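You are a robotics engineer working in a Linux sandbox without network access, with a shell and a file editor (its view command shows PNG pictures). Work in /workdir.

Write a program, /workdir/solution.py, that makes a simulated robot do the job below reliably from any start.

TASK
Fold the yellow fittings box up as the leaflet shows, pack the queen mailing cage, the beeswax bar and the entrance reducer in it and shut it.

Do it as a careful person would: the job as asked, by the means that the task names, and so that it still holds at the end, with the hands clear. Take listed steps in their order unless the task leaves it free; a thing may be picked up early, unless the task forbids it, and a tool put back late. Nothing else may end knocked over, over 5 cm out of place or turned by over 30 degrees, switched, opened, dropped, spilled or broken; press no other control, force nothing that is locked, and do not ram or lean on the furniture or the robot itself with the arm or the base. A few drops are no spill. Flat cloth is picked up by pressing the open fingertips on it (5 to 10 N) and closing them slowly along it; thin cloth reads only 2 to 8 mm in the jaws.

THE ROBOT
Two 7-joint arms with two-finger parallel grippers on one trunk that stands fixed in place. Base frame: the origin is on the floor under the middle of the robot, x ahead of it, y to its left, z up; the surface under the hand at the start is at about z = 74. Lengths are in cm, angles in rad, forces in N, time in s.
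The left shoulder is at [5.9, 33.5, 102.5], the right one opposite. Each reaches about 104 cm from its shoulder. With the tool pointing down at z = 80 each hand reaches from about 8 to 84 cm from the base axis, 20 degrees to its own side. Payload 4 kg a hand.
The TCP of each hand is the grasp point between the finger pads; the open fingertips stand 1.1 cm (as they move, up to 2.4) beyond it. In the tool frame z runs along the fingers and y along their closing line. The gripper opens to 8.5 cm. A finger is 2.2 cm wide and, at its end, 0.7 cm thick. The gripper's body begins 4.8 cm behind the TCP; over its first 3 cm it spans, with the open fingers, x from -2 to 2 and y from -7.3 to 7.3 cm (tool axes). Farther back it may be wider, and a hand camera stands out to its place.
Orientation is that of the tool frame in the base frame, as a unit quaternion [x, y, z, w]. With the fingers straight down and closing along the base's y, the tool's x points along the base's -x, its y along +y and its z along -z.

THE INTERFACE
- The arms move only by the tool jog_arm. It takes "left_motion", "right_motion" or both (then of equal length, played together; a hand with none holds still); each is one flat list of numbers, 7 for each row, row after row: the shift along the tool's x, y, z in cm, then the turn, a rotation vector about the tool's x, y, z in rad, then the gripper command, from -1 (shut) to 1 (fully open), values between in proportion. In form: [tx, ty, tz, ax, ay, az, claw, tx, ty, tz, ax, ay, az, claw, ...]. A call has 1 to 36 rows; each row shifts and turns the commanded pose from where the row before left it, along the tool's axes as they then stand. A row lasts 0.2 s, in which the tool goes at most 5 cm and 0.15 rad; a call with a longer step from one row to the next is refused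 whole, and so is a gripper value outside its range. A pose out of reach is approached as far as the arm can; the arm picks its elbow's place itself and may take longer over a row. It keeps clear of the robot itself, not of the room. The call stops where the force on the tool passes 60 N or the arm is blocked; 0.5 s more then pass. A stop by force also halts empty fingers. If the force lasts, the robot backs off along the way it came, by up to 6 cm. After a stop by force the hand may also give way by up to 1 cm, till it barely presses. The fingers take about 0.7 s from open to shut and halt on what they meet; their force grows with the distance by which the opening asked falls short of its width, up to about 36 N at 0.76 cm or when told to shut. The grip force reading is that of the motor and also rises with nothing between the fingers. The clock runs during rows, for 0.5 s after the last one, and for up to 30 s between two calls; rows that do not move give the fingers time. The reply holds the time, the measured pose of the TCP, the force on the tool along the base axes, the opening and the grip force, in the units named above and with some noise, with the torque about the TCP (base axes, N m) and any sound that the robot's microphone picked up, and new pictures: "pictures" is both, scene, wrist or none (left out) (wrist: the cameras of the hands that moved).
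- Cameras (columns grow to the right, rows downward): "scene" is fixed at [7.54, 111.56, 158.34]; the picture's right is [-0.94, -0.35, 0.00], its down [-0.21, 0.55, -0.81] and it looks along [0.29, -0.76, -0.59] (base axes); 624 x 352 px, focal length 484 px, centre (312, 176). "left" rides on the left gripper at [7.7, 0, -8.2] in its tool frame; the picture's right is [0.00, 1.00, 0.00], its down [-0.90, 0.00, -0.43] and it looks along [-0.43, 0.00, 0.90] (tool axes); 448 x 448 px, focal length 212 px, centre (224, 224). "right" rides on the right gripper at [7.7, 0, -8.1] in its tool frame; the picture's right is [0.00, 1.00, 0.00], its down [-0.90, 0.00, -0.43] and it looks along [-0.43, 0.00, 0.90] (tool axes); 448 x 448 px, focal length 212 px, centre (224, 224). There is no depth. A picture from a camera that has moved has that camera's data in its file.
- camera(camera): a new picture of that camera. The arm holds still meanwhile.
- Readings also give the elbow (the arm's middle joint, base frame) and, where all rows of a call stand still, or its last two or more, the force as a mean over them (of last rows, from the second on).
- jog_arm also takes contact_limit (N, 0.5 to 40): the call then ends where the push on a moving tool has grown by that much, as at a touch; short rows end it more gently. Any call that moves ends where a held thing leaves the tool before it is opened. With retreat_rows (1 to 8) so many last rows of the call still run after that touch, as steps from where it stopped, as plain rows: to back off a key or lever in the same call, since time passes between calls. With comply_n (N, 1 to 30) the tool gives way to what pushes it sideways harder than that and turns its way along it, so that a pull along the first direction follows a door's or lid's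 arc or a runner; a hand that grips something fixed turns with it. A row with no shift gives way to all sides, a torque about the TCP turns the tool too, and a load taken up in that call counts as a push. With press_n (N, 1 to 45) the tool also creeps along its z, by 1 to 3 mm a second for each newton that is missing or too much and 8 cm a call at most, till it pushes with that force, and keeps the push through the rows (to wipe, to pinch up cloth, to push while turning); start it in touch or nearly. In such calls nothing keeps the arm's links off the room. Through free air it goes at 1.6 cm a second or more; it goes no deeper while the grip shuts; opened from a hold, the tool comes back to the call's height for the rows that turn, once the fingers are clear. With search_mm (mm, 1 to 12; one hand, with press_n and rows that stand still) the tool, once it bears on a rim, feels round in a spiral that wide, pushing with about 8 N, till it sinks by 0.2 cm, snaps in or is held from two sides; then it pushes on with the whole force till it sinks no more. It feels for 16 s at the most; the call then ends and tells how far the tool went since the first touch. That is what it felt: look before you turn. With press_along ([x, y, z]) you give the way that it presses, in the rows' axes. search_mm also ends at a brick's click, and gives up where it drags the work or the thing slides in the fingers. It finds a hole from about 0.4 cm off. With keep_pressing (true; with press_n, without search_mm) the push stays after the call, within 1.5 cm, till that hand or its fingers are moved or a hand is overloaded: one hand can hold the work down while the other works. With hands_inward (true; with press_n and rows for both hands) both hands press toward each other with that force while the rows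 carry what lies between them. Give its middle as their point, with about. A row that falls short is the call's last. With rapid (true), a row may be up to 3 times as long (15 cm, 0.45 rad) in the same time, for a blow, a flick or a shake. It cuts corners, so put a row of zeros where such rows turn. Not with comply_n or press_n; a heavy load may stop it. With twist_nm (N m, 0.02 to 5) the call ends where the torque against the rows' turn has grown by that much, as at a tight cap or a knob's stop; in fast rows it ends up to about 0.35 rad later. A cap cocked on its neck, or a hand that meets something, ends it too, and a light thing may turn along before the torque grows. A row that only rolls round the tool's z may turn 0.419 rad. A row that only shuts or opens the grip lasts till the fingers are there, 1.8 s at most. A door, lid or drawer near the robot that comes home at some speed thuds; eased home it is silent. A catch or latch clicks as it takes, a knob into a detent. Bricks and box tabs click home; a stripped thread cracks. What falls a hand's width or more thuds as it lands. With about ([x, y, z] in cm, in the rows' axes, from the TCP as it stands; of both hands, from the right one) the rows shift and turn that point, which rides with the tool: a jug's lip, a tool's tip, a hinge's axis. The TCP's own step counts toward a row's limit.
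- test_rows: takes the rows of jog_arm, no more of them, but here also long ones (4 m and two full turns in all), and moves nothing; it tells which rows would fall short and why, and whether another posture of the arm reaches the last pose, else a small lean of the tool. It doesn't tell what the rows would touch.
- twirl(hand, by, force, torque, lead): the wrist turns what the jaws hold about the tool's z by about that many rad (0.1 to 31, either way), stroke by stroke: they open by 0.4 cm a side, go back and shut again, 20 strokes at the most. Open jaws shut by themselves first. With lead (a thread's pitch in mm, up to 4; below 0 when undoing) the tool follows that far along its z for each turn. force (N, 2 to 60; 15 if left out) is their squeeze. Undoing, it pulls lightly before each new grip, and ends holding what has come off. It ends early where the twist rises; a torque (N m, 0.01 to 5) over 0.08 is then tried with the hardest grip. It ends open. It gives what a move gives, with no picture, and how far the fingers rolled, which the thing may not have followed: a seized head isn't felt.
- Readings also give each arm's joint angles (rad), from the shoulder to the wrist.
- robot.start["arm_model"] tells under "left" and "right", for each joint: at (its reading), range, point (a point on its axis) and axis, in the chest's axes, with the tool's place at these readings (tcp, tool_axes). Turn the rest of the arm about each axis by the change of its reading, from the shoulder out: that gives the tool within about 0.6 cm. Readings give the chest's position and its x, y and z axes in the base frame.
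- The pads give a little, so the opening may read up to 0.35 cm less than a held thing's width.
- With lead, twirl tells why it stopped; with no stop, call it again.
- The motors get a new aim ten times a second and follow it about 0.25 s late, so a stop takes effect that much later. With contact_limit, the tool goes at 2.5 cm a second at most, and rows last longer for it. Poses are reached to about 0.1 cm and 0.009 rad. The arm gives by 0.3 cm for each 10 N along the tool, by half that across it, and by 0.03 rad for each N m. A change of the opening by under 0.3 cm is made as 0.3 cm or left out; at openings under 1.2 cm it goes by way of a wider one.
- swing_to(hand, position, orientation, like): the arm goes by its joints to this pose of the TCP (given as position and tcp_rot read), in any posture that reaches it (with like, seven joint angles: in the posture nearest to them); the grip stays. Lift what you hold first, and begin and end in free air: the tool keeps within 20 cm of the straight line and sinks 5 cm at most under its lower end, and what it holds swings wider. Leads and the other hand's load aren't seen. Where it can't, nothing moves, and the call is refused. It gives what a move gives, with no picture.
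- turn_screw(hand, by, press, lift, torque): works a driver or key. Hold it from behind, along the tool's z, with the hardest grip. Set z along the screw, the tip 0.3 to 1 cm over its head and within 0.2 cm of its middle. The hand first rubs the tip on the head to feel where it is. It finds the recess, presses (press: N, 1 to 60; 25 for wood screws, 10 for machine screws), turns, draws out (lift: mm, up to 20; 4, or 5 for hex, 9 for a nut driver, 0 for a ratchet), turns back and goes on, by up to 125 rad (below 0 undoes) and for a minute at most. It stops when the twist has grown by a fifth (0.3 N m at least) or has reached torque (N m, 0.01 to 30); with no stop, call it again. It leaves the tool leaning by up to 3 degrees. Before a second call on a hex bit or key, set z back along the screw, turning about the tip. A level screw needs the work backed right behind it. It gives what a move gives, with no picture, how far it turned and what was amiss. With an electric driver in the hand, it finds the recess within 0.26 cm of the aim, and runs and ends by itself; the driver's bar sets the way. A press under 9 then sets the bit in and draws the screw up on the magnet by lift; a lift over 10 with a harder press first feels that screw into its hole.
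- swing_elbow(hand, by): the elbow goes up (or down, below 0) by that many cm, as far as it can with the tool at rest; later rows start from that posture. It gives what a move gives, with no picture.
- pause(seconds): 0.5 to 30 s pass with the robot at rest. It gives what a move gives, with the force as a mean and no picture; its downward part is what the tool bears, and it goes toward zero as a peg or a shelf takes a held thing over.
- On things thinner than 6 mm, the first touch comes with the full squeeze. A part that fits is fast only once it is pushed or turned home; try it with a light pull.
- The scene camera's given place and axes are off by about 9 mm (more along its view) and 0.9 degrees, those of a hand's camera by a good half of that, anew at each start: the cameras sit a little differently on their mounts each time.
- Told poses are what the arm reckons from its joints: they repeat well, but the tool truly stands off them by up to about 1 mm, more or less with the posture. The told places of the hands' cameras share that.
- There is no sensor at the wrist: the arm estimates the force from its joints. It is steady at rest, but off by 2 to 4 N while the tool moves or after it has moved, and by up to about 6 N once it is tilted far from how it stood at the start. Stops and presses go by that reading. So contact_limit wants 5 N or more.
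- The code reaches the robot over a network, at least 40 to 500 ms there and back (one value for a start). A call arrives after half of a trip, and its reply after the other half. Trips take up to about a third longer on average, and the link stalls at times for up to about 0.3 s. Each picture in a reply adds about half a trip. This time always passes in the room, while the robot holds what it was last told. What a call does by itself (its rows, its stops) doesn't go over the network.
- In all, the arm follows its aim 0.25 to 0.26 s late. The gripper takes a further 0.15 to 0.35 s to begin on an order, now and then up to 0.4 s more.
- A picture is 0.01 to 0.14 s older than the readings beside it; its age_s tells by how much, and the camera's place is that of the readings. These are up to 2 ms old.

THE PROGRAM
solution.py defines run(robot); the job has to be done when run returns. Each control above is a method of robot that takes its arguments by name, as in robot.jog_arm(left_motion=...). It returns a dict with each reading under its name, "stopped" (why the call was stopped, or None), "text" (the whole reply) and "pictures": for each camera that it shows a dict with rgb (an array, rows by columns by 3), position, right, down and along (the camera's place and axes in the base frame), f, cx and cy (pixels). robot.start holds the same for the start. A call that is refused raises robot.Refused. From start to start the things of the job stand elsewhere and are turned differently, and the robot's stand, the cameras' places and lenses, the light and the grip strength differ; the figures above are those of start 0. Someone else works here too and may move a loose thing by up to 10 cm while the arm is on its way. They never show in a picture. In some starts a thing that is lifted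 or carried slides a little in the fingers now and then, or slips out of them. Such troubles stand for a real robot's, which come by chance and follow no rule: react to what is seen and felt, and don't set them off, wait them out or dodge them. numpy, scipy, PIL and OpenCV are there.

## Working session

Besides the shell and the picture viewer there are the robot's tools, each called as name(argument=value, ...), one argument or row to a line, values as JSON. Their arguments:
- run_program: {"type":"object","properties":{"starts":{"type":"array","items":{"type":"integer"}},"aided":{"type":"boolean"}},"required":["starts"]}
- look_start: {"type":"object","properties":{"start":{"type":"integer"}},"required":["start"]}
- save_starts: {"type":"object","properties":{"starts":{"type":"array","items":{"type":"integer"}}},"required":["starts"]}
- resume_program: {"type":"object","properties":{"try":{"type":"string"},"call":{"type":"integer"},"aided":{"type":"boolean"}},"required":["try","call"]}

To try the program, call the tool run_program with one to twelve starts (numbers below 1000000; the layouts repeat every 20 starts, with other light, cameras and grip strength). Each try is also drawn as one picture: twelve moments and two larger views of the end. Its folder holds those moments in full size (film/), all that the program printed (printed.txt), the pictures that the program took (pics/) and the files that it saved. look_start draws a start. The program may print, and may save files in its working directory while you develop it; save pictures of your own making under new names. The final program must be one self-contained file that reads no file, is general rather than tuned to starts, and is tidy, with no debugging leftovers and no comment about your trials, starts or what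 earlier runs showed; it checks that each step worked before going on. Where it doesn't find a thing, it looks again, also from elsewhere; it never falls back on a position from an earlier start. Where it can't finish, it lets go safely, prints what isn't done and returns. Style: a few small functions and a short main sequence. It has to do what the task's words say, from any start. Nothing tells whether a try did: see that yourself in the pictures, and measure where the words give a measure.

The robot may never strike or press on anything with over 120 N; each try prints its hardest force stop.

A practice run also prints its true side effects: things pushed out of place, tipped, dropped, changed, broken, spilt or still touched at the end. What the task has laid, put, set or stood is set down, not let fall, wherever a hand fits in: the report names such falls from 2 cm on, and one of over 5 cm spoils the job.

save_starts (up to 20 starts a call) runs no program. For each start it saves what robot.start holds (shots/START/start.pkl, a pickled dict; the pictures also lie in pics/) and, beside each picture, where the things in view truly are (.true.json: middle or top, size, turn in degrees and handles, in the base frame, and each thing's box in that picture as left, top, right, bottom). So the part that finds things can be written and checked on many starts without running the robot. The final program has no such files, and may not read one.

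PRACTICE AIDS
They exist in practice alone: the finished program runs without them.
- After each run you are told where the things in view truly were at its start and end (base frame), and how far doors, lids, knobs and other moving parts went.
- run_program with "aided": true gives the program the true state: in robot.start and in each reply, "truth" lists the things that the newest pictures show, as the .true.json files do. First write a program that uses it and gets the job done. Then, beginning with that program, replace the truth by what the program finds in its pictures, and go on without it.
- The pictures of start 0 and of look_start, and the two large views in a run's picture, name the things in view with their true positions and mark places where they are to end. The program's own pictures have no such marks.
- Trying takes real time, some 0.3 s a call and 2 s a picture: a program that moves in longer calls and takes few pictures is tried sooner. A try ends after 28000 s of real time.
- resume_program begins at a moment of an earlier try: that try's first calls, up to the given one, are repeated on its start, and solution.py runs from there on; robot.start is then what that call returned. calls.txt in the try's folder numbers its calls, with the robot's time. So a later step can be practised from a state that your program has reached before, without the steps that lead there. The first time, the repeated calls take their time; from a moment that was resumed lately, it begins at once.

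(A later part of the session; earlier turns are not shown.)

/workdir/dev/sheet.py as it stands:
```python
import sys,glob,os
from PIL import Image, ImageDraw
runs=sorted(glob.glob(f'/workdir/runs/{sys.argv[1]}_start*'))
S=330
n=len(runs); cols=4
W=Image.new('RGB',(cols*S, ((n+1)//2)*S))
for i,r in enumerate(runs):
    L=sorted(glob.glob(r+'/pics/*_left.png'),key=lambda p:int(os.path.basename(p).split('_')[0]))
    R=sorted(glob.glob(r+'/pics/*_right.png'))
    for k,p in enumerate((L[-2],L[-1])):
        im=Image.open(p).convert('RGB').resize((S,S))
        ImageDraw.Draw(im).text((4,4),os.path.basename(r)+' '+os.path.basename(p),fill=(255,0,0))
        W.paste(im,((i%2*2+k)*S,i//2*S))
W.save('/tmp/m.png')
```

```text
truly, parts that move: yellow fittings box back wall turns from 90 (shut) to 0 (open) degrees: -0 at the start, -1.5 to 90.5 on the way, 87.4 at the end; yellow fittings box right back ear turns from 90 (shut) to 0 (open) degrees: 0 at the start, -70.5 to 90 on the way, 89.4 at the end; yellow fittings box right side turns from 90 (shut) to 0 (open) degrees: 0 at the start, 0 to 158.5 on the way, 89.5 at the end; yellow fittings box lid turns from 90 (shut) to 0 (open) degrees: 0 at the start, -0.6 to 94.2 on the way, 94.2 at the end; yellow fittings box left back ear turns from 90 (shut) to 0 (open) degrees: 0 at the start, -73.2 to 89.4 on the way, 89.4 at the end; yellow fittings box left side turns from 90 (shut) to 0 (open) degrees: 0 at the start, 0 to 159.6 on the way, 89.5 at the end; yellow fittings box right lid wing turns from 90 (shut) to 0 (open) degrees: 0 at the start, 0 to 109.6 on the way, 87.9 at the end; yellow fittings box front wall turns from 90 (shut) to 0 (open) degrees: -0 at the start, -0.1 to 92.1 on the way, 89.4 at the end
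The box is folded, packed and shut.

start 716: the program ran to its end; ended at 1479 s after 720 calls; force stops 0; side effects: none; picture: runs/092_start716/film.png
truly, at the start (base frame, cm): yellow fittings box middle [35.7, 20.1, 74.1], turned 7.0 degrees; queen mailing cage middle [56.1, -3.7, 75.0], turned -153.0 degrees; yellow fittings box inside top [35.7, 20.3, 74.3], turned 7.0 degrees; beeswax bar middle [36.9, -4.1, 74.9], turned 31.0 degrees; entrance reducer middle [44.8, -19.3, 74.9], turned -11.0 degrees; fittings box leaflet middle [67.1, 27.4, 87.3], turned -88.0 degrees; yellow fittings box right back ear middle [45.5, 31.4, 74.1], turned to 0.0 degrees (shut 90.0, open 0.0); yellow fittings box right side middle [46.7, 21.5, 74.1], turned to 0.0 degrees (shut 90.0, open 0.0); yellow fittings box right lid wing middle [43.2, 41.1, 74.1], turned to 0.0 degrees (shut 90.0, open 0.0); yellow fittings box back wall middle [34.5, 30.1, 74.1], turned to -0.0 degrees (shut 90.0, open 0.0); yellow fittings box right front ear middle [48.0, 11.3, 74.1], turned to -0.0 degrees (shut 90.0, open 0.0); yellow fittings box lid middle [33.3, 39.6, 74.1], turned to 0.0 degrees (shut 90.0, open 0.0); yellow fittings box front wall middle [37.0, 10.1, 74.1], turned to -0.0 degrees (shut 90.0, open 0.0); yellow fittings box lid flap middle [32.2, 48.6, 74.1], turned to 0.0 degrees (shut 90.0, open 0.0); yellow fittings box wall top middle [37.3, 7.4, 74.1], turned to -0.0 degrees (shut 90.0, open 0.0); yellow fittings box left back ear middle [23.5, 28.7, 74.1], turned to 0.0 degrees (shut 90.0, open 0.0)
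truly, at the end (base frame, cm): yellow fittings box inside top [37.2, 20.2, 74.3], turned -1.0 degrees; yellow fittings box wall top middle [37.1, 12.7, 78.9], turned to 92.2 degrees (shut 90.0, open 0.0); yellow fittings box front wall middle [37.1, 12.3, 76.6], turned to 89.4 degrees (shut 90.0, open 0.0); yellow fittings box inner wall middle [37.1, 13.0, 76.6], turned to 87.0 degrees (shut 90.0, open 0.0); yellow fittings box lid flap middle [37.1, 13.5, 76.5], turned to 85.0 degrees (shut 90.0, open 0.0); yellow fittings box lid middle [37.2, 20.7, 78.7], turned to 94.7 degrees (shut 90.0, open 0.0); yellow fittings box back wall middle [37.3, 27.8, 76.6], turned to 87.5 degrees (shut 90.0, open 0.0); yellow fittings box right side middle [45.9, 19.9, 76.6], turned to 89.6 degrees (shut 90.0, open 0.0); yellow fittings box right lid wing middle [45.5, 20.4, 76.8], turned to 87.9 degrees (shut 90.0, open 0.0); yellow fittings box left lid wing middle [28.9, 20.6, 76.8], turned to 87.8 degrees (shut 90.0, open 0.0); yellow fittings box left side middle [28.5, 20.1, 76.6], turned to 89.7 degrees (shut 90.0, open 0.0); fittings box leaflet middle [67.1, 27.4, 87.3], turned -88.0 degrees
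truly, parts that move: yellow fittings box right back ear turns from 90 (shut) to 0 (open) degrees: 0 at the start, -73.7 to 90.1 on the way, 89.4 at the end; yellow fittings box right side turns from 90 (shut) to 0 (open) degrees: 0 at the start, 0 to 159.7 on the way, 89.6 at the end; yellow fittings box right lid wing turns from 90 (shut) to 0 (open) degrees: 0 at the start, 0 to 110.9 on the way, 87.9 at the end; yellow fittings box back wall turns from 90 (shut) to 0 (open) degrees: -0 at the start, -1.3 to 90.5 on the way, 87.5 at the end; yellow fittings box right front ear turns from 90 (shut) to 0 (open) degrees: -0 at the start, -73.7 to 98.8 on the way, 89.6 at the end; yellow fittings box lid turns from 90 (shut) to 0 (open) degrees: 0 at the start, -0.5 to 94.7 on the way, 94.7 at the end; yellow fittings box front wall turns from 90 (shut) to 0 (open) degrees: -0 at the start, -0.1 to 91.4 on the way, 89.4 at the end; yellow fittings box lid flap turns from 90 (shut) to 0 (open) degrees: 0 at the start, 0 to 97.6 on the way, 85 at the end
pack: stopped in row 8 (right hand): the held thing left the tool; the commanded pose is now the measured one
pack: stopped in row 10 (right hand): the held thing left the tool; the commanded pose is now the measured one
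The box is folded, packed and shut.

start 717: the program ran to its end; ended at 1274 s after 628 calls; force stops 0; side effects: none; picture: runs/092_start717/film.png
truly, at the start (base frame, cm): yellow fittings box middle [57.3, 8.9, 74.1], turned -15.0 degrees; queen mailing cage middle [38.3, -14.6, 75.0], turned -157.0 degrees; yellow fittings box inside top [57.4, 9.0, 74.3], turned -15.0 degrees; beeswax bar middle [53.1, -20.6, 74.9], turned 161.0 degrees; entrance reducer middle [65.3, -29.7, 74.9], turned -176.0 degrees; yellow fittings box left side middle [46.6, 11.6, 74.1], turned to 0.0 degrees (shut 90.0, open 0.0); yellow fittings box left back ear middle [49.2, 21.3, 74.1], turned to 0.0 degrees (shut 90.0, open 0.0); yellow fittings box back wall middle [59.9, 18.6, 74.1], turned to -0.0 degrees (shut 90.0, open 0.0); yellow fittings box front wall middle [54.8, -0.9, 74.1], turned to -0.0 degrees (shut 90.0, open 0.0); yellow fittings box left front ear middle [44.0, 1.7, 74.1], turned to -0.0 degrees (shut 90.0, open 0.0); yellow fittings box wall top middle [54.1, -3.5, 74.1], turned to -0.0 degrees (shut 90.0, open 0.0); yellow fittings box right side middle [68.0, 6.1, 74.1], turned to 0.0 degrees (shut 90.0, open 0.0); yellow fittings box lid middle [62.3, 27.8, 74.1], turned to 0.0 degrees (shut 90.0, open 0.0); yellow fittings box left lid wing middle [52.6, 30.7, 74.1], turned to 0.0 degrees (shut 90.0, open 0.0); yellow fittings box right back ear middle [70.5, 15.8, 74.1], turned to 0.0 degrees (shut 90.0, open 0.0); yellow fittings box inner wall middle [53.4, -6.2, 74.1], turned to 0.0 degrees (shut 90.0, open 0.0)
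truly, at the end (base frame, cm): yellow fittings box inside top [44.0, 15.5, 74.3], turned -1.0 degrees; yellow fittings box wall top middle [43.9, 7.9, 79.0], turned to 89.0 degrees (shut 90.0, open 0.0); yellow fittings box front wall middle [43.9, 7.6, 76.6], turned to 89.4 degrees (shut 90.0, open 0.0); yellow fittings box inner wall middle [43.9, 8.3, 76.6], turned to 90.4 degrees (shut 90.0, open 0.0); yellow fittings box lid flap middle [43.9, 8.8, 76.4], turned to 84.6 degrees (shut 90.0, open 0.0); yellow fittings box lid middle [44.0, 16.0, 78.7], turned to 94.8 degrees (shut 90.0, open 0.0); yellow fittings box back wall middle [44.1, 23.0, 76.6], turned to 87.5 degrees (shut 90.0, open 0.0); yellow fittings box right side middle [52.6, 15.2, 76.6], turned to 89.6 degrees (shut 90.0, open 0.0); yellow fittings box right lid wing middle [52.2, 15.7, 76.8], turned to 88.2 degrees (shut 90.0, open 0.0); yellow fittings box left lid wing middle [35.7, 15.9, 76.8], turned to 88.3 degrees (shut 90.0, open 0.0); yellow fittings box left side middle [35.3, 15.4, 76.6], turned to 89.6 degrees (shut 90.0, open 0.0); fittings box leaflet middle [83.0, 18.9, 87.3], turned -101.0 degrees; slotted separator middle [54.0, 73.5, 78.7], turned -90.0 degrees; follower board middle [59.0, 73.5, 81.7], turned -90.0 degrees; board rack middle [56.5, 73.5, 76.1], turned -90.0 degrees
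truly, parts that move: yellow fittings box left side turns from 90 (shut) to 0 (open) degrees: 0 at the start, 0 to 159.2 on the way, 89.6 at the end; yellow fittings box left back ear turns from 90 (shut) to 0 (open) degrees: 0 at the start, -72.2 to 89.5 on the way, 89.5 at the end; yellow fittings box back wall turns from 90 (shut) to 0 (open) degrees: -0 at the start, -1.7 to 90.5 on the way, 87.5 at the end; yellow fittings box front wall turns from 90 (shut) to 0 (open) degrees: -0 at the start, -0.1 to 92.5 on the way, 89.4 at the end; yellow fittings box left front ear turns from 90 (shut) to 0 (open) degrees: -0 at the start, -72.3 to 106.3 on the way, 89.6 at the end; yellow fittings box wall top turns from 90 (shut) to 0 (open) degrees: -0 at the start, -0 to 92.3 on the way, 89 at the end; yellow fittings box right side turns from 90 (shut) to 0 (open) degrees: 0 at the start, 0 to 159.5 on the way, 89.6 at the end; yellow fittings box lid turns from 90 (shut) to 0 (open) degrees: 0 at the start, -0.8 to 94.8 on the way, 94.8 at the end
pack: stopped in row 6 (right hand): the held thing left the tool; the commanded pose is now the measured one
The box is folded, packed and shut.

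start 718: the program ran to its end; ended at 1169 s after 593 calls; force stops 0; side effects: none; picture: runs/092_start718/film.png
truly, at the start (base frame, cm): yellow fittings box middle [44.7, 12.0, 74.1], turned 10.0 degrees; queen mailing cage middle [42.7, -16.2, 75.0], turned -27.0 degrees; yellow fittings box inside top [44.7, 12.2, 74.3], turned 10.0 degrees; beeswax bar middle [60.9, -1.8, 74.9], turned 25.0 degrees; entrance reducer middle [54.4, -15.3, 74.9], turned 39.0 degrees; yellow fittings box right back ear middle [53.8, 23.8, 74.1], turned to 0.0 degrees (shut 90.0, open 0.0); yellow fittings box right side middle [55.6, 14.0, 74.1], turned to 0.0 degrees (shut 90.0, open 0.0); yellow fittings box back wall middle [42.9, 21.9, 74.1], turned to -0.0 degrees (shut 90.0, open 0.0); yellow fittings box right lid wing middle [51.0, 33.4, 74.1], turned to 0.0 degrees (shut 90.0, open 0.0); yellow fittings box lid middle [41.2, 31.3, 74.1], turned to 0.0 degrees (shut 90.0, open 0.0); yellow fittings box right front ear middle [57.4, 3.9, 74.1], turned to -0.0 degrees (shut 90.0, open 0.0); yellow fittings box front wall middle [46.5, 2.1, 74.1], turned to -0.0 degrees (shut 90.0, open 0.0); yellow fittings box inner wall middle [47.5, -3.2, 74.1], turned to 0.0 degrees (shut 90.0, open 0.0); yellow fittings box left back ear middle [32.1, 19.9, 74.1], turned to 0.0 degrees (shut 90.0, open 0.0); yellow fittings box left side middle [33.8, 10.0, 74.1], turned to 0.0 degrees (shut 90.0, open 0.0); fittings box leaflet middle [72.8, 36.8, 87.3], turned -87.0 degrees
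truly, at the end (base frame, cm): yellow fittings box inside top [43.0, 20.0, 74.3], turned 1.0 degrees; yellow fittings box wall top middle [43.0, 12.5, 79.0], turned to 89.5 degrees (shut 90.0, open 0.0); yellow fittings box front wall middle [43.0, 12.2, 76.6], turned to 89.4 degrees (shut 90.0, open 0.0); yellow fittings box lid flap middle [43.0, 13.3, 76.5], turned to 85.2 degrees (shut 90.0, open 0.0); yellow fittings box lid middle [42.9, 20.6, 78.7], turned to 94.5 degrees (shut 90.0, open 0.0); yellow fittings box back wall middle [42.9, 27.6, 76.6], turned to 87.5 degrees (shut 90.0, open 0.0); yellow fittings box right lid wing middle [51.2, 20.4, 76.9], turned to 88.2 degrees (shut 90.0, open 0.0); yellow fittings box right side middle [51.6, 19.9, 76.6], turned to 89.5 degrees (shut 90.0, open 0.0); yellow fittings box left lid wing middle [34.7, 20.3, 76.9], turned to 88.3 degrees (shut 90.0, open 0.0); yellow fittings box left side middle [34.3, 19.8, 76.6], turned to 89.5 degrees (shut 90.0, open 0.0); fittings box leaflet middle [72.8, 36.8, 87.3], turned -87.0 degrees
truly, parts that move: yellow fittings box right back ear turns from 90 (shut) to 0 (open) degrees: 0 at the start, -73 to 90 on the way, 89.5 at the end; yellow fittings box right side turns from 90 (shut) to 0 (open) degrees: 0 at the start, 0 to 159.7 on the way, 89.5 at the end; yellow fittings box back wall turns from 90 (shut) to 0 (open) degrees: -0 at the start, -1.6 to 90.5 on the way, 87.5 at the end; yellow fittings box right lid wing turns from 90 (shut) to 0 (open) degrees: 0 at the start, 0 to 109.7 on the way, 88.2 at the end; yellow fittings box lid turns from 90 (shut) to 0 (open) degrees: 0 at the start, -0.7 to 94.5 on the way, 94.5 at the end; yellow fittings box right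 front ear turns from 90 (shut) to 0 (open) degrees: -0 at the start, -73.1 to 105.7 on the way, 89.6 at the end; yellow fittings box front wall turns from 90 (shut) to 0 (open) degrees: -0 at the start, -0.1 to 92.5 on the way, 89.4 at the end; yellow fittings box inner wall turns from 90 (shut) to 0 (open) degrees: 0 at the start, -0.7 to 120.1 on the way, 89.7 at the end
The box is folded, packed and shut.

start 719: the program ran to its end; ended at 1160 s after 557 calls; force stops 0; side effects: none; picture: runs/092_start719/film.png
truly, at the start (base frame, cm): yellow fittings box middle [43.4, 14.1, 74.1], turned -15.0 degrees; queen mailing cage middle [43.5, -12.7, 75.0], turned 53.0 degrees; yellow fittings box inside top [43.5, 14.2, 74.3], turned -15.0 degrees; beeswax bar middle [60.6, -10.8, 74.9], turned -135.0 degrees; entrance reducer middle [57.0, -19.0, 74.9], turned -9.0 degrees; yellow fittings box right side middle [54.1, 11.2, 74.1], turned to 0.0 degrees (shut 90.0, open 0.0); yellow fittings box right back ear middle [56.7, 20.9, 74.1], turned to 0.0 degrees (shut 90.0, open 0.0); yellow fittings box back wall middle [46.0, 23.8, 74.1], turned to -0.0 degrees (shut 90.0, open 0.0); yellow fittings box right front ear middle [51.5, 1.3, 74.1], turned to -0.0 degrees (shut 90.0, open 0.0); yellow fittings box right lid wing middle [58.2, 30.8, 74.1], turned to 0.0 degrees (shut 90.0, open 0.0); yellow fittings box front wall middle [40.9, 4.3, 74.1], turned to -0.0 degrees (shut 90.0, open 0.0); yellow fittings box lid middle [48.4, 33.0, 74.1], turned to 0.0 degrees (shut 90.0, open 0.0); yellow fittings box wall top middle [40.2, 1.7, 74.1], turned to -0.0 degrees (shut 90.0, open 0.0); yellow fittings box left side middle [32.7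, 16.9, 74.1], turned to 0.0 degrees (shut 90.0, open 0.0); yellow fittings box left back ear middle [35.3, 26.5, 74.1], turned to 0.0 degrees (shut 90.0, open 0.0); yellow fittings box inner wall middle [39.5, -1.0, 74.1], turned to 0.0 degrees (shut 90.0, open 0.0)
truly, at the end (base frame, cm): yellow fittings box inside top [44.1, 20.2, 74.3], turned 0.0 degrees; yellow fittings box wall top middle [44.0, 12.6, 78.9], turned to 91.0 degrees (shut 90.0, open 0.0); yellow fittings box front wall middle [44.0, 12.3, 76.6], turned to 89.4 degrees (shut 90.0, open 0.0); yellow fittings box inner wall middle [44.0, 13.0, 76.6], turned to 88.2 degrees (shut 90.0, open 0.0); yellow fittings box lid flap middle [44.0, 13.5, 76.6], turned to 85.5 degrees (shut 90.0, open 0.0); yellow fittings box lid middle [44.1, 20.7, 78.8], turned to 94.1 degrees (shut 90.0, open 0.0); yellow fittings box back wall middle [44.1, 27.8, 76.6], turned to 87.4 degrees (shut 90.0, open 0.0); yellow fittings box right side middle [52.7, 19.9, 76.6], turned to 89.5 degrees (shut 90.0, open 0.0); yellow fittings box left lid wing middle [35.8, 20.5, 76.9], turned to 88.0 degrees (shut 90.0, open 0.0); yellow fittings box left side middle [35.4, 20.1, 76.6], turned to 89.5 degrees (shut 90.0, open 0.0); fittings box leaflet middle [82.5, 17.7, 87.3], turned -100.0 degrees; slotted separator middle [54.0, 78.5, 78.7], turned -90.0 degrees; follower board middle [59.0, 78.5, 81.7], turned -90.0 degrees; board rack middle [56.5, 78.5, 76.1], turned -90.0 degrees
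truly, parts that move: yellow fittings box right side turns from 90 (shut) to 0 (open) degrees: 0 at the start, 0 to 159.4 on the way, 89.5 at the end; yellow fittings box right back ear turns from 90 (shut) to 0 (open) degrees: 0 at the start, -71.6 to 90 on the way, 89.4 at the end; yellow fittings box back wall turns from 90 (shut) to 0 (open) degrees: -0 at the start, -1.8 to 90.5 on the way, 87.4 at the end; yellow fittings box right front ear turns from 90 (shut) to 0 (open) degrees: -0 at the start, -71.6 to 106.1 on the way, 89.6 at the end; yellow fittings box right lid wing turns from 90 (shut) to 0 (open) degrees: 0 at the start, 0 to 110.3 on the way, 88 at the end; yellow fittings box front wall turns from 90 (shut) to 0 (open) degrees: -0 at the start, -0 to 92.5 on the way, 89.4 at the end; yellow fittings box lid turns from 90 (shut) to 0 (open) degrees: 0 at the start, -0.9 to 94.1 on the way, 94.1 at the end; yellow fittings box wall top turns from 90 (shut) to 0 (open) degrees: -0 at the start, -0 to 94.7 on the way, 91 at the end
The box is folded, packed and shut.
```

```bash
cd /workdir && cmp solution.py dev/final_v6.py && echo same && python3 dev/sheet.py 092
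```

```text
same
```

View /tmp/m.png

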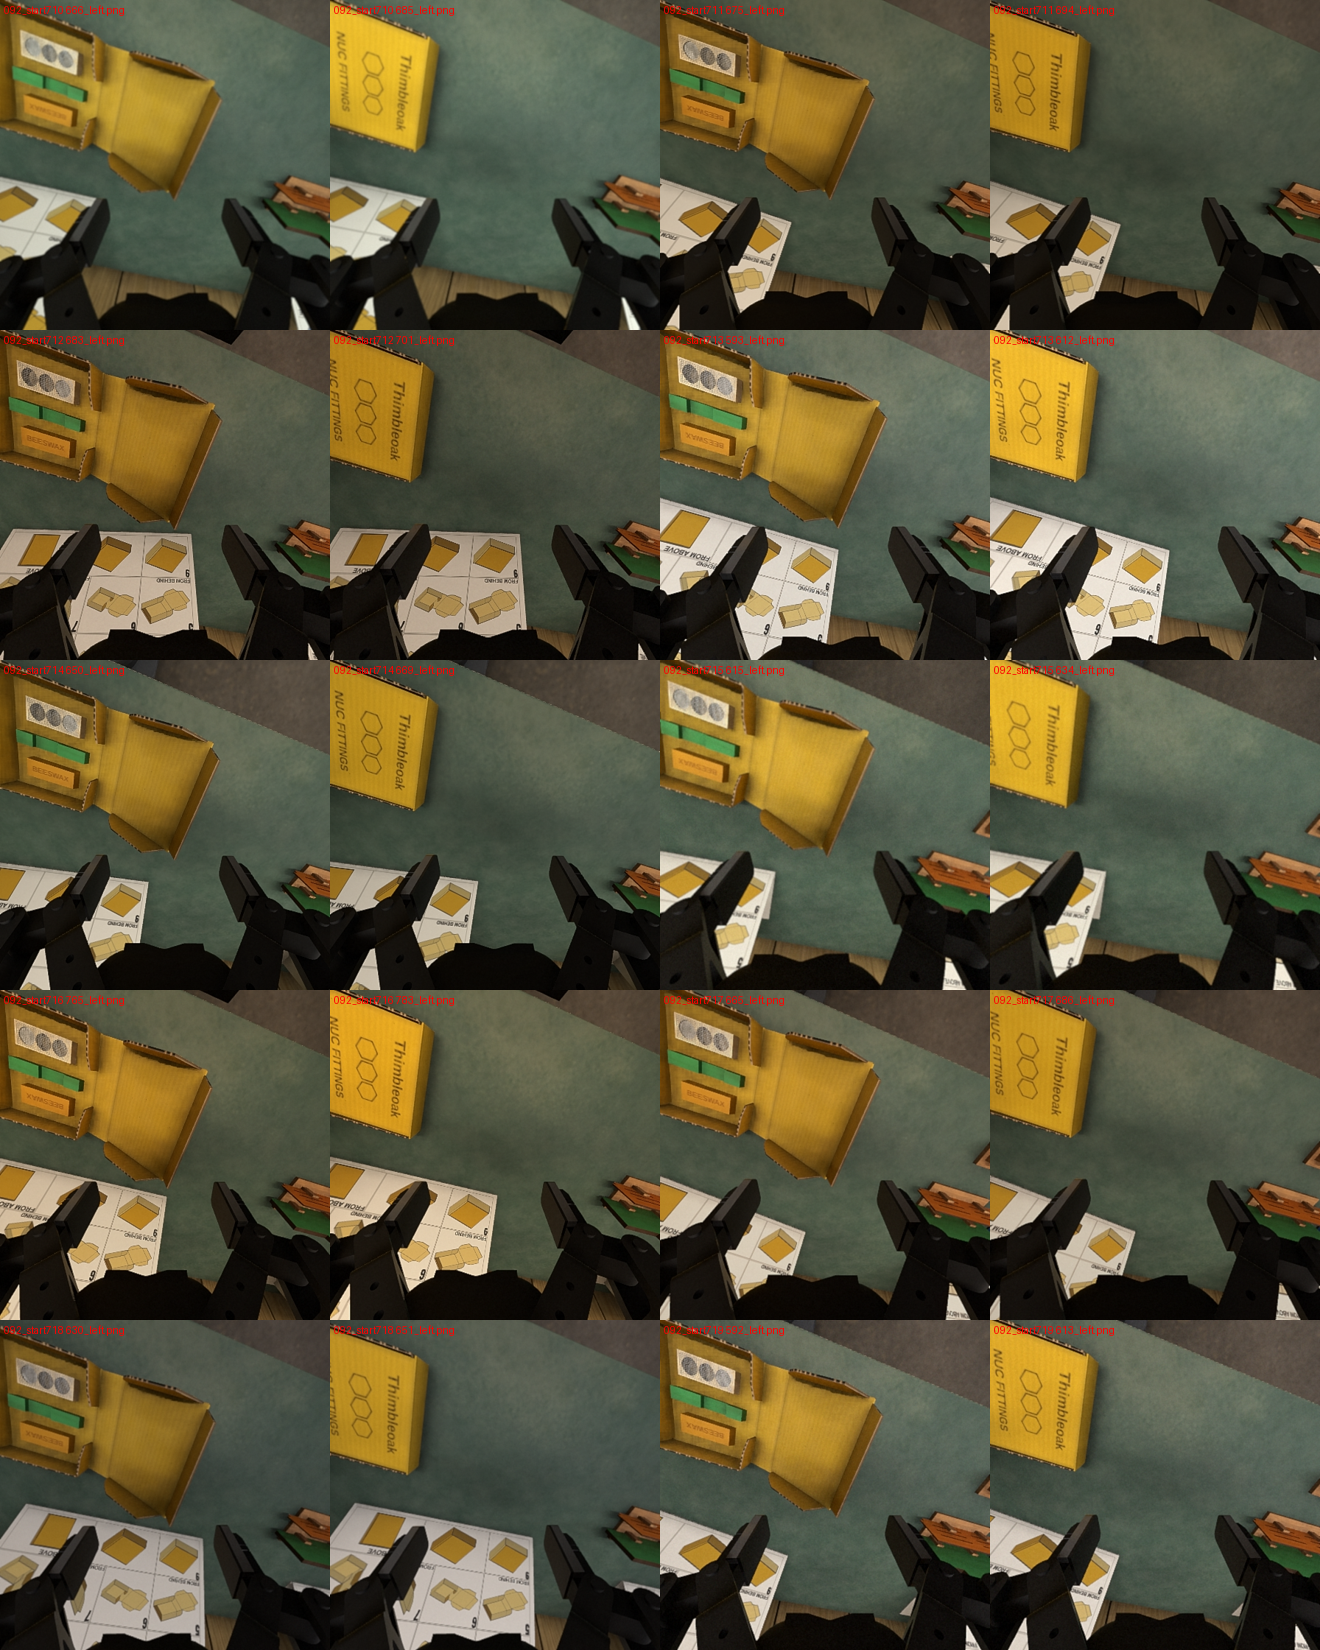

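```bash
cd /workdir && cat dev/sheet.py && ls && wc -l solution.py
```

```text
import sys,glob,os
from PIL import Image, ImageDraw
runs=sorted(glob.glob(f'/workdir/runs/{sys.argv[1]}_start*'))
S=330
n=len(runs); cols=4
W=Image.new('RGB',(cols*S, ((n+1)//2)*S))
for i,r in enumerate(runs):
    L=sorted(glob.glob(r+'/pics/*_left.png'),key=lambda p:int(os.path.basename(p).split('_')[0]))
    R=sorted(glob.glob(r+'/pics/*_right.png'))
    for k,p in enumerate((L[-2],L[-1])):
        im=Image.open(p).convert('RGB').resize((S,S))
        ImageDraw.Draw(im).text((4,4),os.path.basename(r)+' '+os.path.basename(p),fill=(255,0,0))
        W.paste(im,((i%2*2+k)*S,i//2*S))
W.save('/tmp/m.png')
__pycache__
dev
pics
runs
shots
solution.py
start0
1358 solution.py
```

run_program(
  starts=[720,721,722,723,724,725,726,727,728,729],
)

```text
start 720: the program ran to its end; ended at 1242 s after 576 calls; force stops 0; side effects: none; picture: runs/093_start720/film.png
truly, at the start (base frame, cm): yellow fittings box middle [41.7, 14.8, 74.1], turned 17.0 degrees; queen mailing cage middle [33.3, -14.4, 75.0], turned -122.0 degrees; yellow fittings box inside top [41.7, 15.0, 74.3], turned 17.0 degrees; beeswax bar middle [42.2, -12.7, 74.9], turned -73.0 degrees; entrance reducer middle [70.0, -4.1, 74.9], turned -130.0 degrees; yellow fittings box right side middle [52.3, 18.0, 74.1], turned to 0.0 degrees (shut 90.0, open 0.0); yellow fittings box right back ear middle [49.4, 27.6, 74.1], turned to 0.0 degrees (shut 90.0, open 0.0); yellow fittings box right front ear middle [55.3, 8.2, 74.1], turned to -0.0 degrees (shut 90.0, open 0.0); yellow fittings box back wall middle [38.8, 24.5, 74.1], turned to -0.0 degrees (shut 90.0, open 0.0); yellow fittings box front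 wall middle [44.6, 5.2, 74.1], turned to -0.0 degrees (shut 90.0, open 0.0); yellow fittings box wall top middle [45.4, 2.6, 74.1], turned to -0.0 degrees (shut 90.0, open 0.0); yellow fittings box right lid wing middle [45.6, 36.8, 74.1], turned to 0.0 degrees (shut 90.0, open 0.0); yellow fittings box inner wall middle [46.2, 0.0, 74.1], turned to 0.0 degrees (shut 90.0, open 0.0); yellow fittings box lid middle [36.1, 33.6, 74.1], turned to 0.0 degrees (shut 90.0, open 0.0); yellow fittings box left side middle [31.1, 11.7, 74.1], turned to 0.0 degrees (shut 90.0, open 0.0); yellow fittings box left back ear middle [28.3, 21.3, 74.1], turned to 0.0 degrees (shut 90.0, open 0.0)
truly, at the end (base frame, cm): yellow fittings box inside top [43.9, 19.8, 74.3], turned -1.0 degrees; yellow fittings box wall top middle [43.8, 12.3, 79.0], turned to 89.5 degrees (shut 90.0, open 0.0); yellow fittings box front wall middle [43.8, 12.0, 76.6], turned to 89.4 degrees (shut 90.0, open 0.0); yellow fittings box lid flap middle [43.9, 13.2, 76.3], turned to 84.5 degrees (shut 90.0, open 0.0); yellow fittings box lid middle [44.0, 20.4, 78.6], turned to 95.1 degrees (shut 90.0, open 0.0); yellow fittings box back wall middle [44.1, 27.4, 76.6], turned to 87.5 degrees (shut 90.0, open 0.0); yellow fittings box right side middle [52.6, 19.6, 76.6], turned to 89.7 degrees (shut 90.0, open 0.0); yellow fittings box right lid wing middle [52.2, 20.1, 76.8], turned to 88.3 degrees (shut 90.0, open 0.0); yellow fittings box left lid wing middle [35.7, 20.3, 76.8], turned to 88.3 degrees (shut 90.0, open 0.0); yellow fittings box left side middle [35.3, 19.8, 76.6], turned to 89.7 degrees (shut 90.0, open 0.0); fittings box leaflet middle [80.8, 27.5, 87.3], turned -94.0 degrees
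truly, parts that move: yellow fittings box right side turns from 90 (shut) to 0 (open) degrees: 0 at the start, 0 to 159.8 on the way, 89.7 at the end; yellow fittings box right back ear turns from 90 (shut) to 0 (open) degrees: 0 at the start, -73.8 to 90 on the way, 89.5 at the end; yellow fittings box right front ear turns from 90 (shut) to 0 (open) degrees: -0 at the start, -73.8 to 102.3 on the way, 89.6 at the end; yellow fittings box back wall turns from 90 (shut) to 0 (open) degrees: -0 at the start, -1.3 to 90.5 on the way, 87.5 at the end; yellow fittings box front wall turns from 90 (shut) to 0 (open) degrees: -0 at the start, -0.1 to 91.8 on the way, 89.4 at the end; yellow fittings box wall top turns from 90 (shut) to 0 (open) degrees: -0 at the start, -0 to 93.5 on the way, 89.5 at the end; yellow fittings box right lid wing turns from 90 (shut) to 0 (open) degrees: 0 at the start, 0 to 111.6 on the way, 88.3 at the end; yellow fittings box inner wall turns from 90 (shut) to 0 (open) degrees: 0 at the start, -1.6 to 118.1 on the way, 89.6 at the end
The box is folded, packed and shut.

start 721: the program ran to its end; ended at 1228 s after 587 calls; force stops 1, the hardest at 60 N; side effects: none; picture: runs/093_start721/film.png
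truly, at the start (base frame, cm): yellow fittings box middle [37.9, 11.3, 74.1], turned 6.0 degrees; queen mailing cage middle [59.7, -7.0, 75.0], turned 42.0 degrees; yellow fittings box inside top [37.9, 11.5, 74.3], turned 6.0 degrees; beeswax bar middle [41.8, -13.8, 74.9], turned 21.0 degrees; entrance reducer middle [31.3, -18.1, 74.9], turned 115.0 degrees; yellow fittings box right back ear middle [47.8, 22.5, 74.1], turned to 0.0 degrees (shut 90.0, open 0.0); yellow fittings box right lid wing middle [45.7, 32.2, 74.1], turned to 0.0 degrees (shut 90.0, open 0.0); yellow fittings box inner wall middle [39.6, -4.1, 74.1], turned to 0.0 degrees (shut 90.0, open 0.0); yellow fittings box back wall middle [36.8, 21.3, 74.1], turned to -0.0 degrees (shut 90.0, open 0.0); yellow fittings box right side middle [48.9, 12.5, 74.1], turned to 0.0 degrees (shut 90.0, open 0.0); yellow fittings box right front ear middle [50.0, 2.4, 74.1], turned to -0.0 degrees (shut 90.0, open 0.0); yellow fittings box lid middle [35.8, 30.8, 74.1], turned to 0.0 degrees (shut 90.0, open 0.0); yellow fittings box wall top middle [39.3, -1.4, 74.1], turned to -0.0 degrees (shut 90.0, open 0.0); fittings box leaflet middle [73.9, 23.1, 87.3], turned -101.0 degrees; yellow fittings box front wall middle [39.0, 1.3, 74.1], turned to -0.0 degrees (shut 90.0, open 0.0); yellow fittings box lid flap middle [34.8, 39.9, 74.1], turned to 0.0 degrees (shut 90.0, open 0.0)
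truly, at the end (base frame, cm): yellow fittings box inside top [42.8, 20.3, 74.3], turned 0.0 degrees; yellow fittings box wall top middle [42.8, 12.8, 79.0], turned to 88.9 degrees (shut 90.0, open 0.0); yellow fittings box front wall middle [42.8, 12.4, 76.6], turned to 89.4 degrees (shut 90.0, open 0.0); yellow fittings box lid flap middle [42.8, 13.6, 76.8], turned to 86.1 degrees (shut 90.0, open 0.0); yellow fittings box lid middle [42.8, 20.8, 78.8], turned to 93.5 degrees (shut 90.0, open 0.0); yellow fittings box back wall middle [42.9, 27.9, 76.6], turned to 87.4 degrees (shut 90.0, open 0.0); yellow fittings box right lid wing middle [51.1, 20.5, 77.0], turned to 88.4 degrees (shut 90.0, open 0.0); yellow fittings box right side middle [51.5, 20.1, 76.6], turned to 89.3 degrees (shut 90.0, open 0.0); yellow fittings box left lid wing middle [34.6, 20.6, 77.0], turned to 88.4 degrees (shut 90.0, open 0.0); yellow fittings box left side middle [34.1, 20.2, 76.6], turned to 89.3 degrees (shut 90.0, open 0.0); fittings box leaflet middle [73.9, 23.1, 87.3], turned -101.0 degrees; follower board middle [49.0, 78.5, 81.7], turned -90.0 degrees; slotted separator middle [44.0, 78.5, 78.7], turned -90.0 degrees; board rack middle [46.5, 78.5, 76.1], turned -90.0 degrees
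truly, parts that move: yellow fittings box right back ear turns from 90 (shut) to 0 (open) degrees: 0 at the start, -72.8 to 90.1 on the way, 89.4 at the end; yellow fittings box right lid wing turns from 90 (shut) to 0 (open) degrees: 0 at the start, 0 to 110.2 on the way, 88.4 at the end; yellow fittings box inner wall turns from 90 (shut) to 0 (open) degrees: 0 at the start, 0 to 120.6 on the way, 90.2 at the end; yellow fittings box back wall turns from 90 (shut) to 0 (open) degrees: -0 at the start, -1.8 to 90.5 on the way, 87.4 at the end; yellow fittings box right side turns from 90 (shut) to 0 (open) degrees: 0 at the start, 0 to 159.7 on the way, 89.3 at the end; yellow fittings box right front ear turns from 90 (shut) to 0 (open) degrees: -0 at the start, -72.9 to 106.9 on the way, 89.6 at the end; yellow fittings box lid turns from 90 (shut) to 0 (open) degrees: 0 at the start, -0.4 to 93.5 on the way, 93.5 at the end; yellow fittings box wall top turns from 90 (shut) to 0 (open) degrees: -0 at the start, -0 to 90.4 on the way, 88.9 at the end
fold_side: stopped in row 7 (left hand): the force on the tool passed its limit at 60 N (the readings are from after the stop); the commanded pose is now the measured one
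The box is folded, packed and shut.

start 722: the program ran to its end; ended at 1199 s after 604 calls; force stops 0; side effects: none; picture: runs/093_start722/film.png
truly, at the start (base frame, cm): yellow fittings box middle [47.1, 25.6, 74.1], turned -9.0 degrees; queen mailing cage middle [42.2, -8.5, 75.0], turned 167.0 degrees; yellow fittings box inside top [47.1, 25.7, 74.3], turned -9.0 degrees; beeswax bar middle [42.8, 0.0, 74.9], turned 92.0 degrees; entrance reducer middle [63.9, -2.1, 74.9], turned -123.0 degrees; yellow fittings box lid middle [50.3, 44.9, 74.1], turned to 0.0 degrees (shut 90.0, open 0.0); yellow fittings box right lid wing middle [60.2, 43.6, 74.1], turned to 0.0 degrees (shut 90.0, open 0.0); yellow fittings box back wall middle [48.7, 35.5, 74.1], turned to -0.0 degrees (shut 90.0, open 0.0); yellow fittings box right back ear middle [59.6, 33.7, 74.1], turned to 0.0 degrees (shut 90.0, open 0.0); yellow fittings box lid flap middle [51.7, 53.9, 74.1], turned to 0.0 degrees (shut 90.0, open 0.0); fittings box leaflet middle [80.0, 40.5, 87.3], turned -74.0 degrees; yellow fittings box left lid wing middle [40.4, 46.8, 74.1], turned to 0.0 degrees (shut 90.0, open 0.0); yellow fittings box left back ear middle [37.8, 37.2, 74.1], turned to 0.0 degrees (shut 90.0, open 0.0); yellow fittings box right side middle [58.0, 23.8, 74.1], turned to 0.0 degrees (shut 90.0, open 0.0); yellow fittings box left side middle [36.2, 27.3, 74.1], turned to 0.0 degrees (shut 90.0, open 0.0); yellow fittings box front wall middle [45.5, 15.6, 74.1], turned to -0.0 degrees (shut 90.0, open 0.0)
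truly, at the end (base frame, cm): yellow fittings box inside top [44.0, 20.4, 74.3], turned 0.0 degrees; yellow fittings box wall top middle [44.0, 12.8, 79.0], turned to 88.8 degrees (shut 90.0, open 0.0); yellow fittings box front wall middle [44.0, 12.5, 76.6], turned to 89.4 degrees (shut 90.0, open 0.0); yellow fittings box inner wall middle [44.0, 13.2, 76.6], turned to 90.4 degrees (shut 90.0, open 0.0); yellow fittings box lid flap middle [44.0, 13.7, 76.4], turned to 84.8 degrees (shut 90.0, open 0.0); yellow fittings box lid middle [44.0, 20.9, 78.6], turned to 94.9 degrees (shut 90.0, open 0.0); yellow fittings box back wall middle [44.0, 28.0, 76.6], turned to 87.5 degrees (shut 90.0, open 0.0); yellow fittings box right side middle [52.7, 20.1, 76.6], turned to 89.6 degrees (shut 90.0, open 0.0); yellow fittings box right lid wing middle [52.3, 20.6, 76.8], turned to 88.3 degrees (shut 90.0, open 0.0); yellow fittings box left lid wing middle [35.7, 20.7, 76.8], turned to 88.3 degrees (shut 90.0, open 0.0); yellow fittings box left side middle [35.3, 20.2, 76.6], turned to 89.6 degrees (shut 90.0, open 0.0); fittings box leaflet middle [80.0, 40.5, 87.3], turned -74.0 degrees
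truly, parts that move: yellow fittings box lid turns from 90 (shut) to 0 (open) degrees: 0 at the start, -0.5 to 94.9 on the way, 94.9 at the end; yellow fittings box right lid wing turns from 90 (shut) to 0 (open) degrees: 0 at the start, 0 to 107.4 on the way, 88.3 at the end; yellow fittings box back wall turns from 90 (shut) to 0 (open) degrees: -0 at the start, -1.5 to 90.5 on the way, 87.5 at the end; yellow fittings box right back ear turns from 90 (shut) to 0 (open) degrees: 0 at the start, -71.9 to 90.1 on the way, 89.5 at the end; yellow fittings box lid flap turns from 90 (shut) to 0 (open) degrees: 0 at the start, 0 to 100.5 on the way, 84.8 at the end; yellow fittings box left lid wing turns from 90 (shut) to 0 (open) degrees: 0 at the start, 0 to 111 on the way, 88.3 at the end; yellow fittings box left back ear turns from 90 (shut) to 0 (open) degrees: 0 at the start, -73.3 to 89.5 on the way, 89.5 at the end; yellow fittings box right side turns from 90 (shut) to 0 (open) degrees: 0 at the start, 0 to 159 on the way, 89.6 at the end
The box is folded, packed and shut.

start 723: the program ran to its end; ended at 1344 s after 603 calls; force stops 0; side effects: none; picture: runs/093_start723/film.png
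truly, at the start (base frame, cm): yellow fittings box middle [58.8, 3.2, 74.2], turned 1.0 degrees; queen mailing cage middle [43.7, -24.8, 75.0], turned -91.0 degrees; yellow fittings box inside top [58.8, 3.4, 74.3], turned 1.0 degrees; beeswax bar middle [51.6, -24.8, 74.9], turned 68.0 degrees; entrance reducer middle [63.5, -13.3, 75.2], turned -106.0 degrees; yellow fittings box left side middle [47.7, 3.0, 74.2], turned to -0.0 degrees (shut 90.0, open 0.0); yellow fittings box left back ear middle [47.5, 13.1, 74.2], turned to 0.0 degrees (shut 90.0, open 0.0); yellow fittings box left front ear middle [47.9, -7.2, 74.2], turned to -0.0 degrees (shut 90.0, open 0.0); yellow fittings box back wall middle [58.6, 13.3, 74.1], turned to -0.0 degrees (shut 90.0, open 0.0); yellow fittings box left lid wing middle [48.4, 23.0, 74.1], turned to 0.0 degrees (shut 90.0, open 0.0); yellow fittings box inner wall middle [59.0, -12.3, 74.1], turned to 0.0 degrees (shut 90.0, open 0.0); yellow fittings box front wall middle [58.9, -6.9, 74.2], turned to -0.0 degrees (shut 90.0, open 0.0); yellow fittings box wall top middle [59.0, -9.6, 74.1], turned to 0.0 degrees (shut 90.0, open 0.0); yellow fittings box lid middle [58.4, 22.8, 74.1], turned to 0.0 degrees (shut 90.0, open 0.0); yellow fittings box right side middle [69.8, 3.4, 74.2], turned to 0.0 degrees (shut 90.0, open 0.0); yellow fittings box right back ear middle [69.6, 13.4, 74.2], turned to 0.0 degrees (shut 90.0, open 0.0)
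truly, at the end (base frame, cm): yellow fittings box inside top [44.1, 15.3, 74.3], turned 0.0 degrees; yellow fittings box wall top middle [44.1, 7.8, 78.9], turned to 90.9 degrees (shut 90.0, open 0.0); yellow fittings box front wall middle [44.1, 7.5, 76.6], turned to 89.4 degrees (shut 90.0, open 0.0); yellow fittings box inner wall middle [44.1, 8.2, 76.6], turned to 88.3 degrees (shut 90.0, open 0.0); yellow fittings box lid flap middle [44.1, 8.6, 76.7], turned to 85.9 degrees (shut 90.0, open 0.0); yellow fittings box lid middle [44.1, 15.9, 78.8], turned to 93.8 degrees (shut 90.0, open 0.0); yellow fittings box back wall middle [44.1, 22.9, 76.6], turned to 87.4 degrees (shut 90.0, open 0.0); yellow fittings box right side middle [52.8, 15.1, 76.6], turned to 89.4 degrees (shut 90.0, open 0.0); yellow fittings box left lid wing middle [35.9, 15.6, 77.0], turned to 88.1 degrees (shut 90.0, open 0.0); yellow fittings box left side middle [35.4, 15.2, 76.6], turned to 89.4 degrees (shut 90.0, open 0.0); fittings box leaflet middle [83.1, 20.6, 87.3], turned -94.0 degrees; slotted separator middle [54.0, 73.5, 78.7], turned -90.0 degrees; follower board middle [59.0, 73.5, 81.7], turned -90.0 degrees; board rack middle [56.5, 73.5, 76.1], turned -90.0 degrees
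truly, parts that move: yellow fittings box left side turns from 90 (shut) to 0 (open) degrees: -0 at the start, -0 to 159.2 on the way, 89.4 at the end; yellow fittings box left back ear turns from 90 (shut) to 0 (open) degrees: 0 at the start, -72.1 to 89.4 on the way, 89.4 at the end; yellow fittings box left front ear turns from 90 (shut) to 0 (open) degrees: -0 at the start, -72.1 to 105.5 on the way, 89.6 at the end; yellow fittings box back wall turns from 90 (shut) to 0 (open) degrees: -0 at the start, -1.7 to 90.5 on the way, 87.4 at the end; yellow fittings box left lid wing turns from 90 (shut) to 0 (open) degrees: 0 at the start, 0 to 109.6 on the way, 88.1 at the end; yellow fittings box inner wall turns from 90 (shut) to 0 (open) degrees: 0 at the start, 0 to 120.1 on the way, 88.3 at the end; yellow fittings box front wall turns from 90 (shut) to 0 (open) degrees: -0 at the start, -0.1 to 92.4 on the way, 89.4 at the end; yellow fittings box wall top turns from 90 (shut) to 0 (open) degrees: 0 at the start, 0 to 94.1 on the way, 90.9 at the end
clear_away: stopped in row 14 (right hand): the held thing left the tool; the commanded pose is now the measured one
The box is folded, packed and shut.

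start 724: the program ran to its end; ended at 1217 s after 560 calls; force stops 0; side effects: none; picture: runs/093_start724/film.png
truly, at the start (base frame, cm): yellow fittings box middle [47.4, 15.6, 74.1], turned -6.0 degrees; queen mailing cage middle [33.2, -6.2, 75.0], turned -26.0 degrees; yellow fittings box inside top [47.5, 15.8, 74.3], turned -6.0 degrees; beeswax bar middle [46.7, -16.1, 74.9], turned -89.0 degrees; entrance reducer middle [60.6, -15.0, 74.9], turned -58.0 degrees; yellow fittings box back wall middle [48.4, 25.6, 74.1], turned to -0.0 degrees (shut 90.0, open 0.0); yellow fittings box right back ear middle [59.4, 24.5, 74.1], turned to 0.0 degrees (shut 90.0, open 0.0); yellow fittings box right side middle [58.5, 14.5, 74.1], turned to 0.0 degrees (shut 90.0, open 0.0); yellow fittings box left back ear middle [37.4, 26.7, 74.1], turned to 0.0 degrees (shut 90.0, open 0.0); yellow fittings box lid middle [49.4, 35.1, 74.1], turned to 0.0 degrees (shut 90.0, open 0.0); yellow fittings box left side middle [36.4, 16.7, 74.1], turned to 0.0 degrees (shut 90.0, open 0.0); yellow fittings box front wall middle [46.5, 5.6, 74.1], turned to -0.0 degrees (shut 90.0, open 0.0); yellow fittings box right lid wing middle [59.4, 34.5, 74.1], turned to 0.0 degrees (shut 90.0, open 0.0); yellow fittings box right front ear middle [57.4, 4.3, 74.1], turned to -0.0 degrees (shut 90.0, open 0.0); yellow fittings box wall top middle [46.2, 2.9, 74.1], turned to -0.0 degrees (shut 90.0, open 0.0); yellow fittings box left lid wing middle [39.4, 36.4, 74.1], turned to 0.0 degrees (shut 90.0, open 0.0)
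truly, at the end (base frame, cm): yellow fittings box inside top [43.1, 20.1, 74.3], turned 0.0 degrees; yellow fittings box wall top middle [43.1, 12.5, 79.0], turned to 89.4 degrees (shut 90.0, open 0.0); yellow fittings box front wall middle [43.1, 12.2, 76.6], turned to 89.4 degrees (shut 90.0, open 0.0); yellow fittings box inner wall middle [43.1, 12.9, 76.6], turned to 89.7 degrees (shut 90.0, open 0.0); yellow fittings box lid flap middle [43.1, 13.4, 76.4], turned to 84.9 degrees (shut 90.0, open 0.0); yellow fittings box lid middle [43.1, 20.6, 78.7], turned to 94.8 degrees (shut 90.0, open 0.0); yellow fittings box back wall middle [43.2, 27.7, 76.6], turned to 87.5 degrees (shut 90.0, open 0.0); yellow fittings box right side middle [51.8, 19.9, 76.6], turned to 89.6 degrees (shut 90.0, open 0.0); yellow fittings box right lid wing middle [51.4, 20.3, 76.8], turned to 88.2 degrees (shut 90.0, open 0.0); yellow fittings box left lid wing middle [34.9, 20.4, 76.8], turned to 88.2 degrees (shut 90.0, open 0.0); yellow fittings box left side middle [34.5, 19.9, 76.6], turned to 89.6 degrees (shut 90.0, open 0.0); fittings box leaflet middle [75.2, 34.6, 87.3], turned -77.0 degrees
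truly, parts that move: yellow fittings box back wall turns from 90 (shut) to 0 (open) degrees: -0 at the start, -1.7 to 90.5 on the way, 87.5 at the end; yellow fittings box right back ear turns from 90 (shut) to 0 (open) degrees: 0 at the start, -74 to 90 on the way, 89.5 at the end; yellow fittings box right side turns from 90 (shut) to 0 (open) degrees: 0 at the start, 0 to 159.8 on the way, 89.6 at the end; yellow fittings box left back ear turns from 90 (shut) to 0 (open) degrees: 0 at the start, -74.1 to 89.4 on the way, 89.4 at the end; yellow fittings box lid turns from 90 (shut) to 0 (open) degrees: 0 at the start, -0.9 to 94.8 on the way, 94.8 at the end; yellow fittings box left side turns from 90 (shut) to 0 (open) degrees: 0 at the start, 0 to 159.7 on the way, 89.6 at the end; yellow fittings box front wall turns from 90 (shut) to 0 (open) degrees: -0 at the start, -0.1 to 92.3 on the way, 89.4 at the end; yellow fittings box right lid wing turns from 90 (shut) to 0 (open) degrees: 0 at the start, 0 to 109.1 on the way, 88.2 at the end
The box is folded, packed and shut.

start 725: the program ran to its end; ended at 1410 s after 645 calls; force stops 0; side effects: none; picture: runs/093_start725/film.png
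truly, at the start (base frame, cm): yellow fittings box middle [41.2, 17.0, 74.1], turned -27.0 degrees; queen mailing cage middle [58.0, -14.7, 75.0], turned -135.0 degrees; yellow fittings box inside top [41.3, 17.1, 74.3], turned -27.0 degrees; beeswax bar middle [31.7, -6.6, 74.9], turned -86.0 degrees; entrance reducer middle [46.2, -20.6, 74.9], turned -101.0 degrees; yellow fittings box back wall middle [45.8, 26.0, 74.1], turned to -0.0 degrees (shut 90.0, open 0.0); yellow fittings box right side middle [51.1, 12.0, 74.1], turned to 0.0 degrees (shut 90.0, open 0.0); yellow fittings box front wall middle [36.6, 8.0, 74.1], turned to -0.0 degrees (shut 90.0, open 0.0); yellow fittings box left side middle [31.3, 22.0, 74.1], turned to 0.0 degrees (shut 90.0, open 0.0); yellow fittings box right back ear middle [55.6, 20.9, 74.1], turned to 0.0 degrees (shut 90.0, open 0.0); yellow fittings box wall top middle [35.4, 5.5, 74.1], turned to -0.0 degrees (shut 90.0, open 0.0); yellow fittings box left back ear middle [35.9, 30.9, 74.1], turned to 0.0 degrees (shut 90.0, open 0.0); yellow fittings box right front ear middle [46.4, 2.8, 74.1], turned to -0.0 degrees (shut 90.0, open 0.0); yellow fittings box left front ear middle [26.7, 12.8, 74.1], turned to -0.0 degrees (shut 90.0, open 0.0); fittings box leaflet middle [70.2, 17.3, 87.3], turned -103.0 degrees; yellow fittings box inner wall middle [34.2, 3.1, 74.1], turned to 0.0 degrees (shut 90.0, open 0.0)
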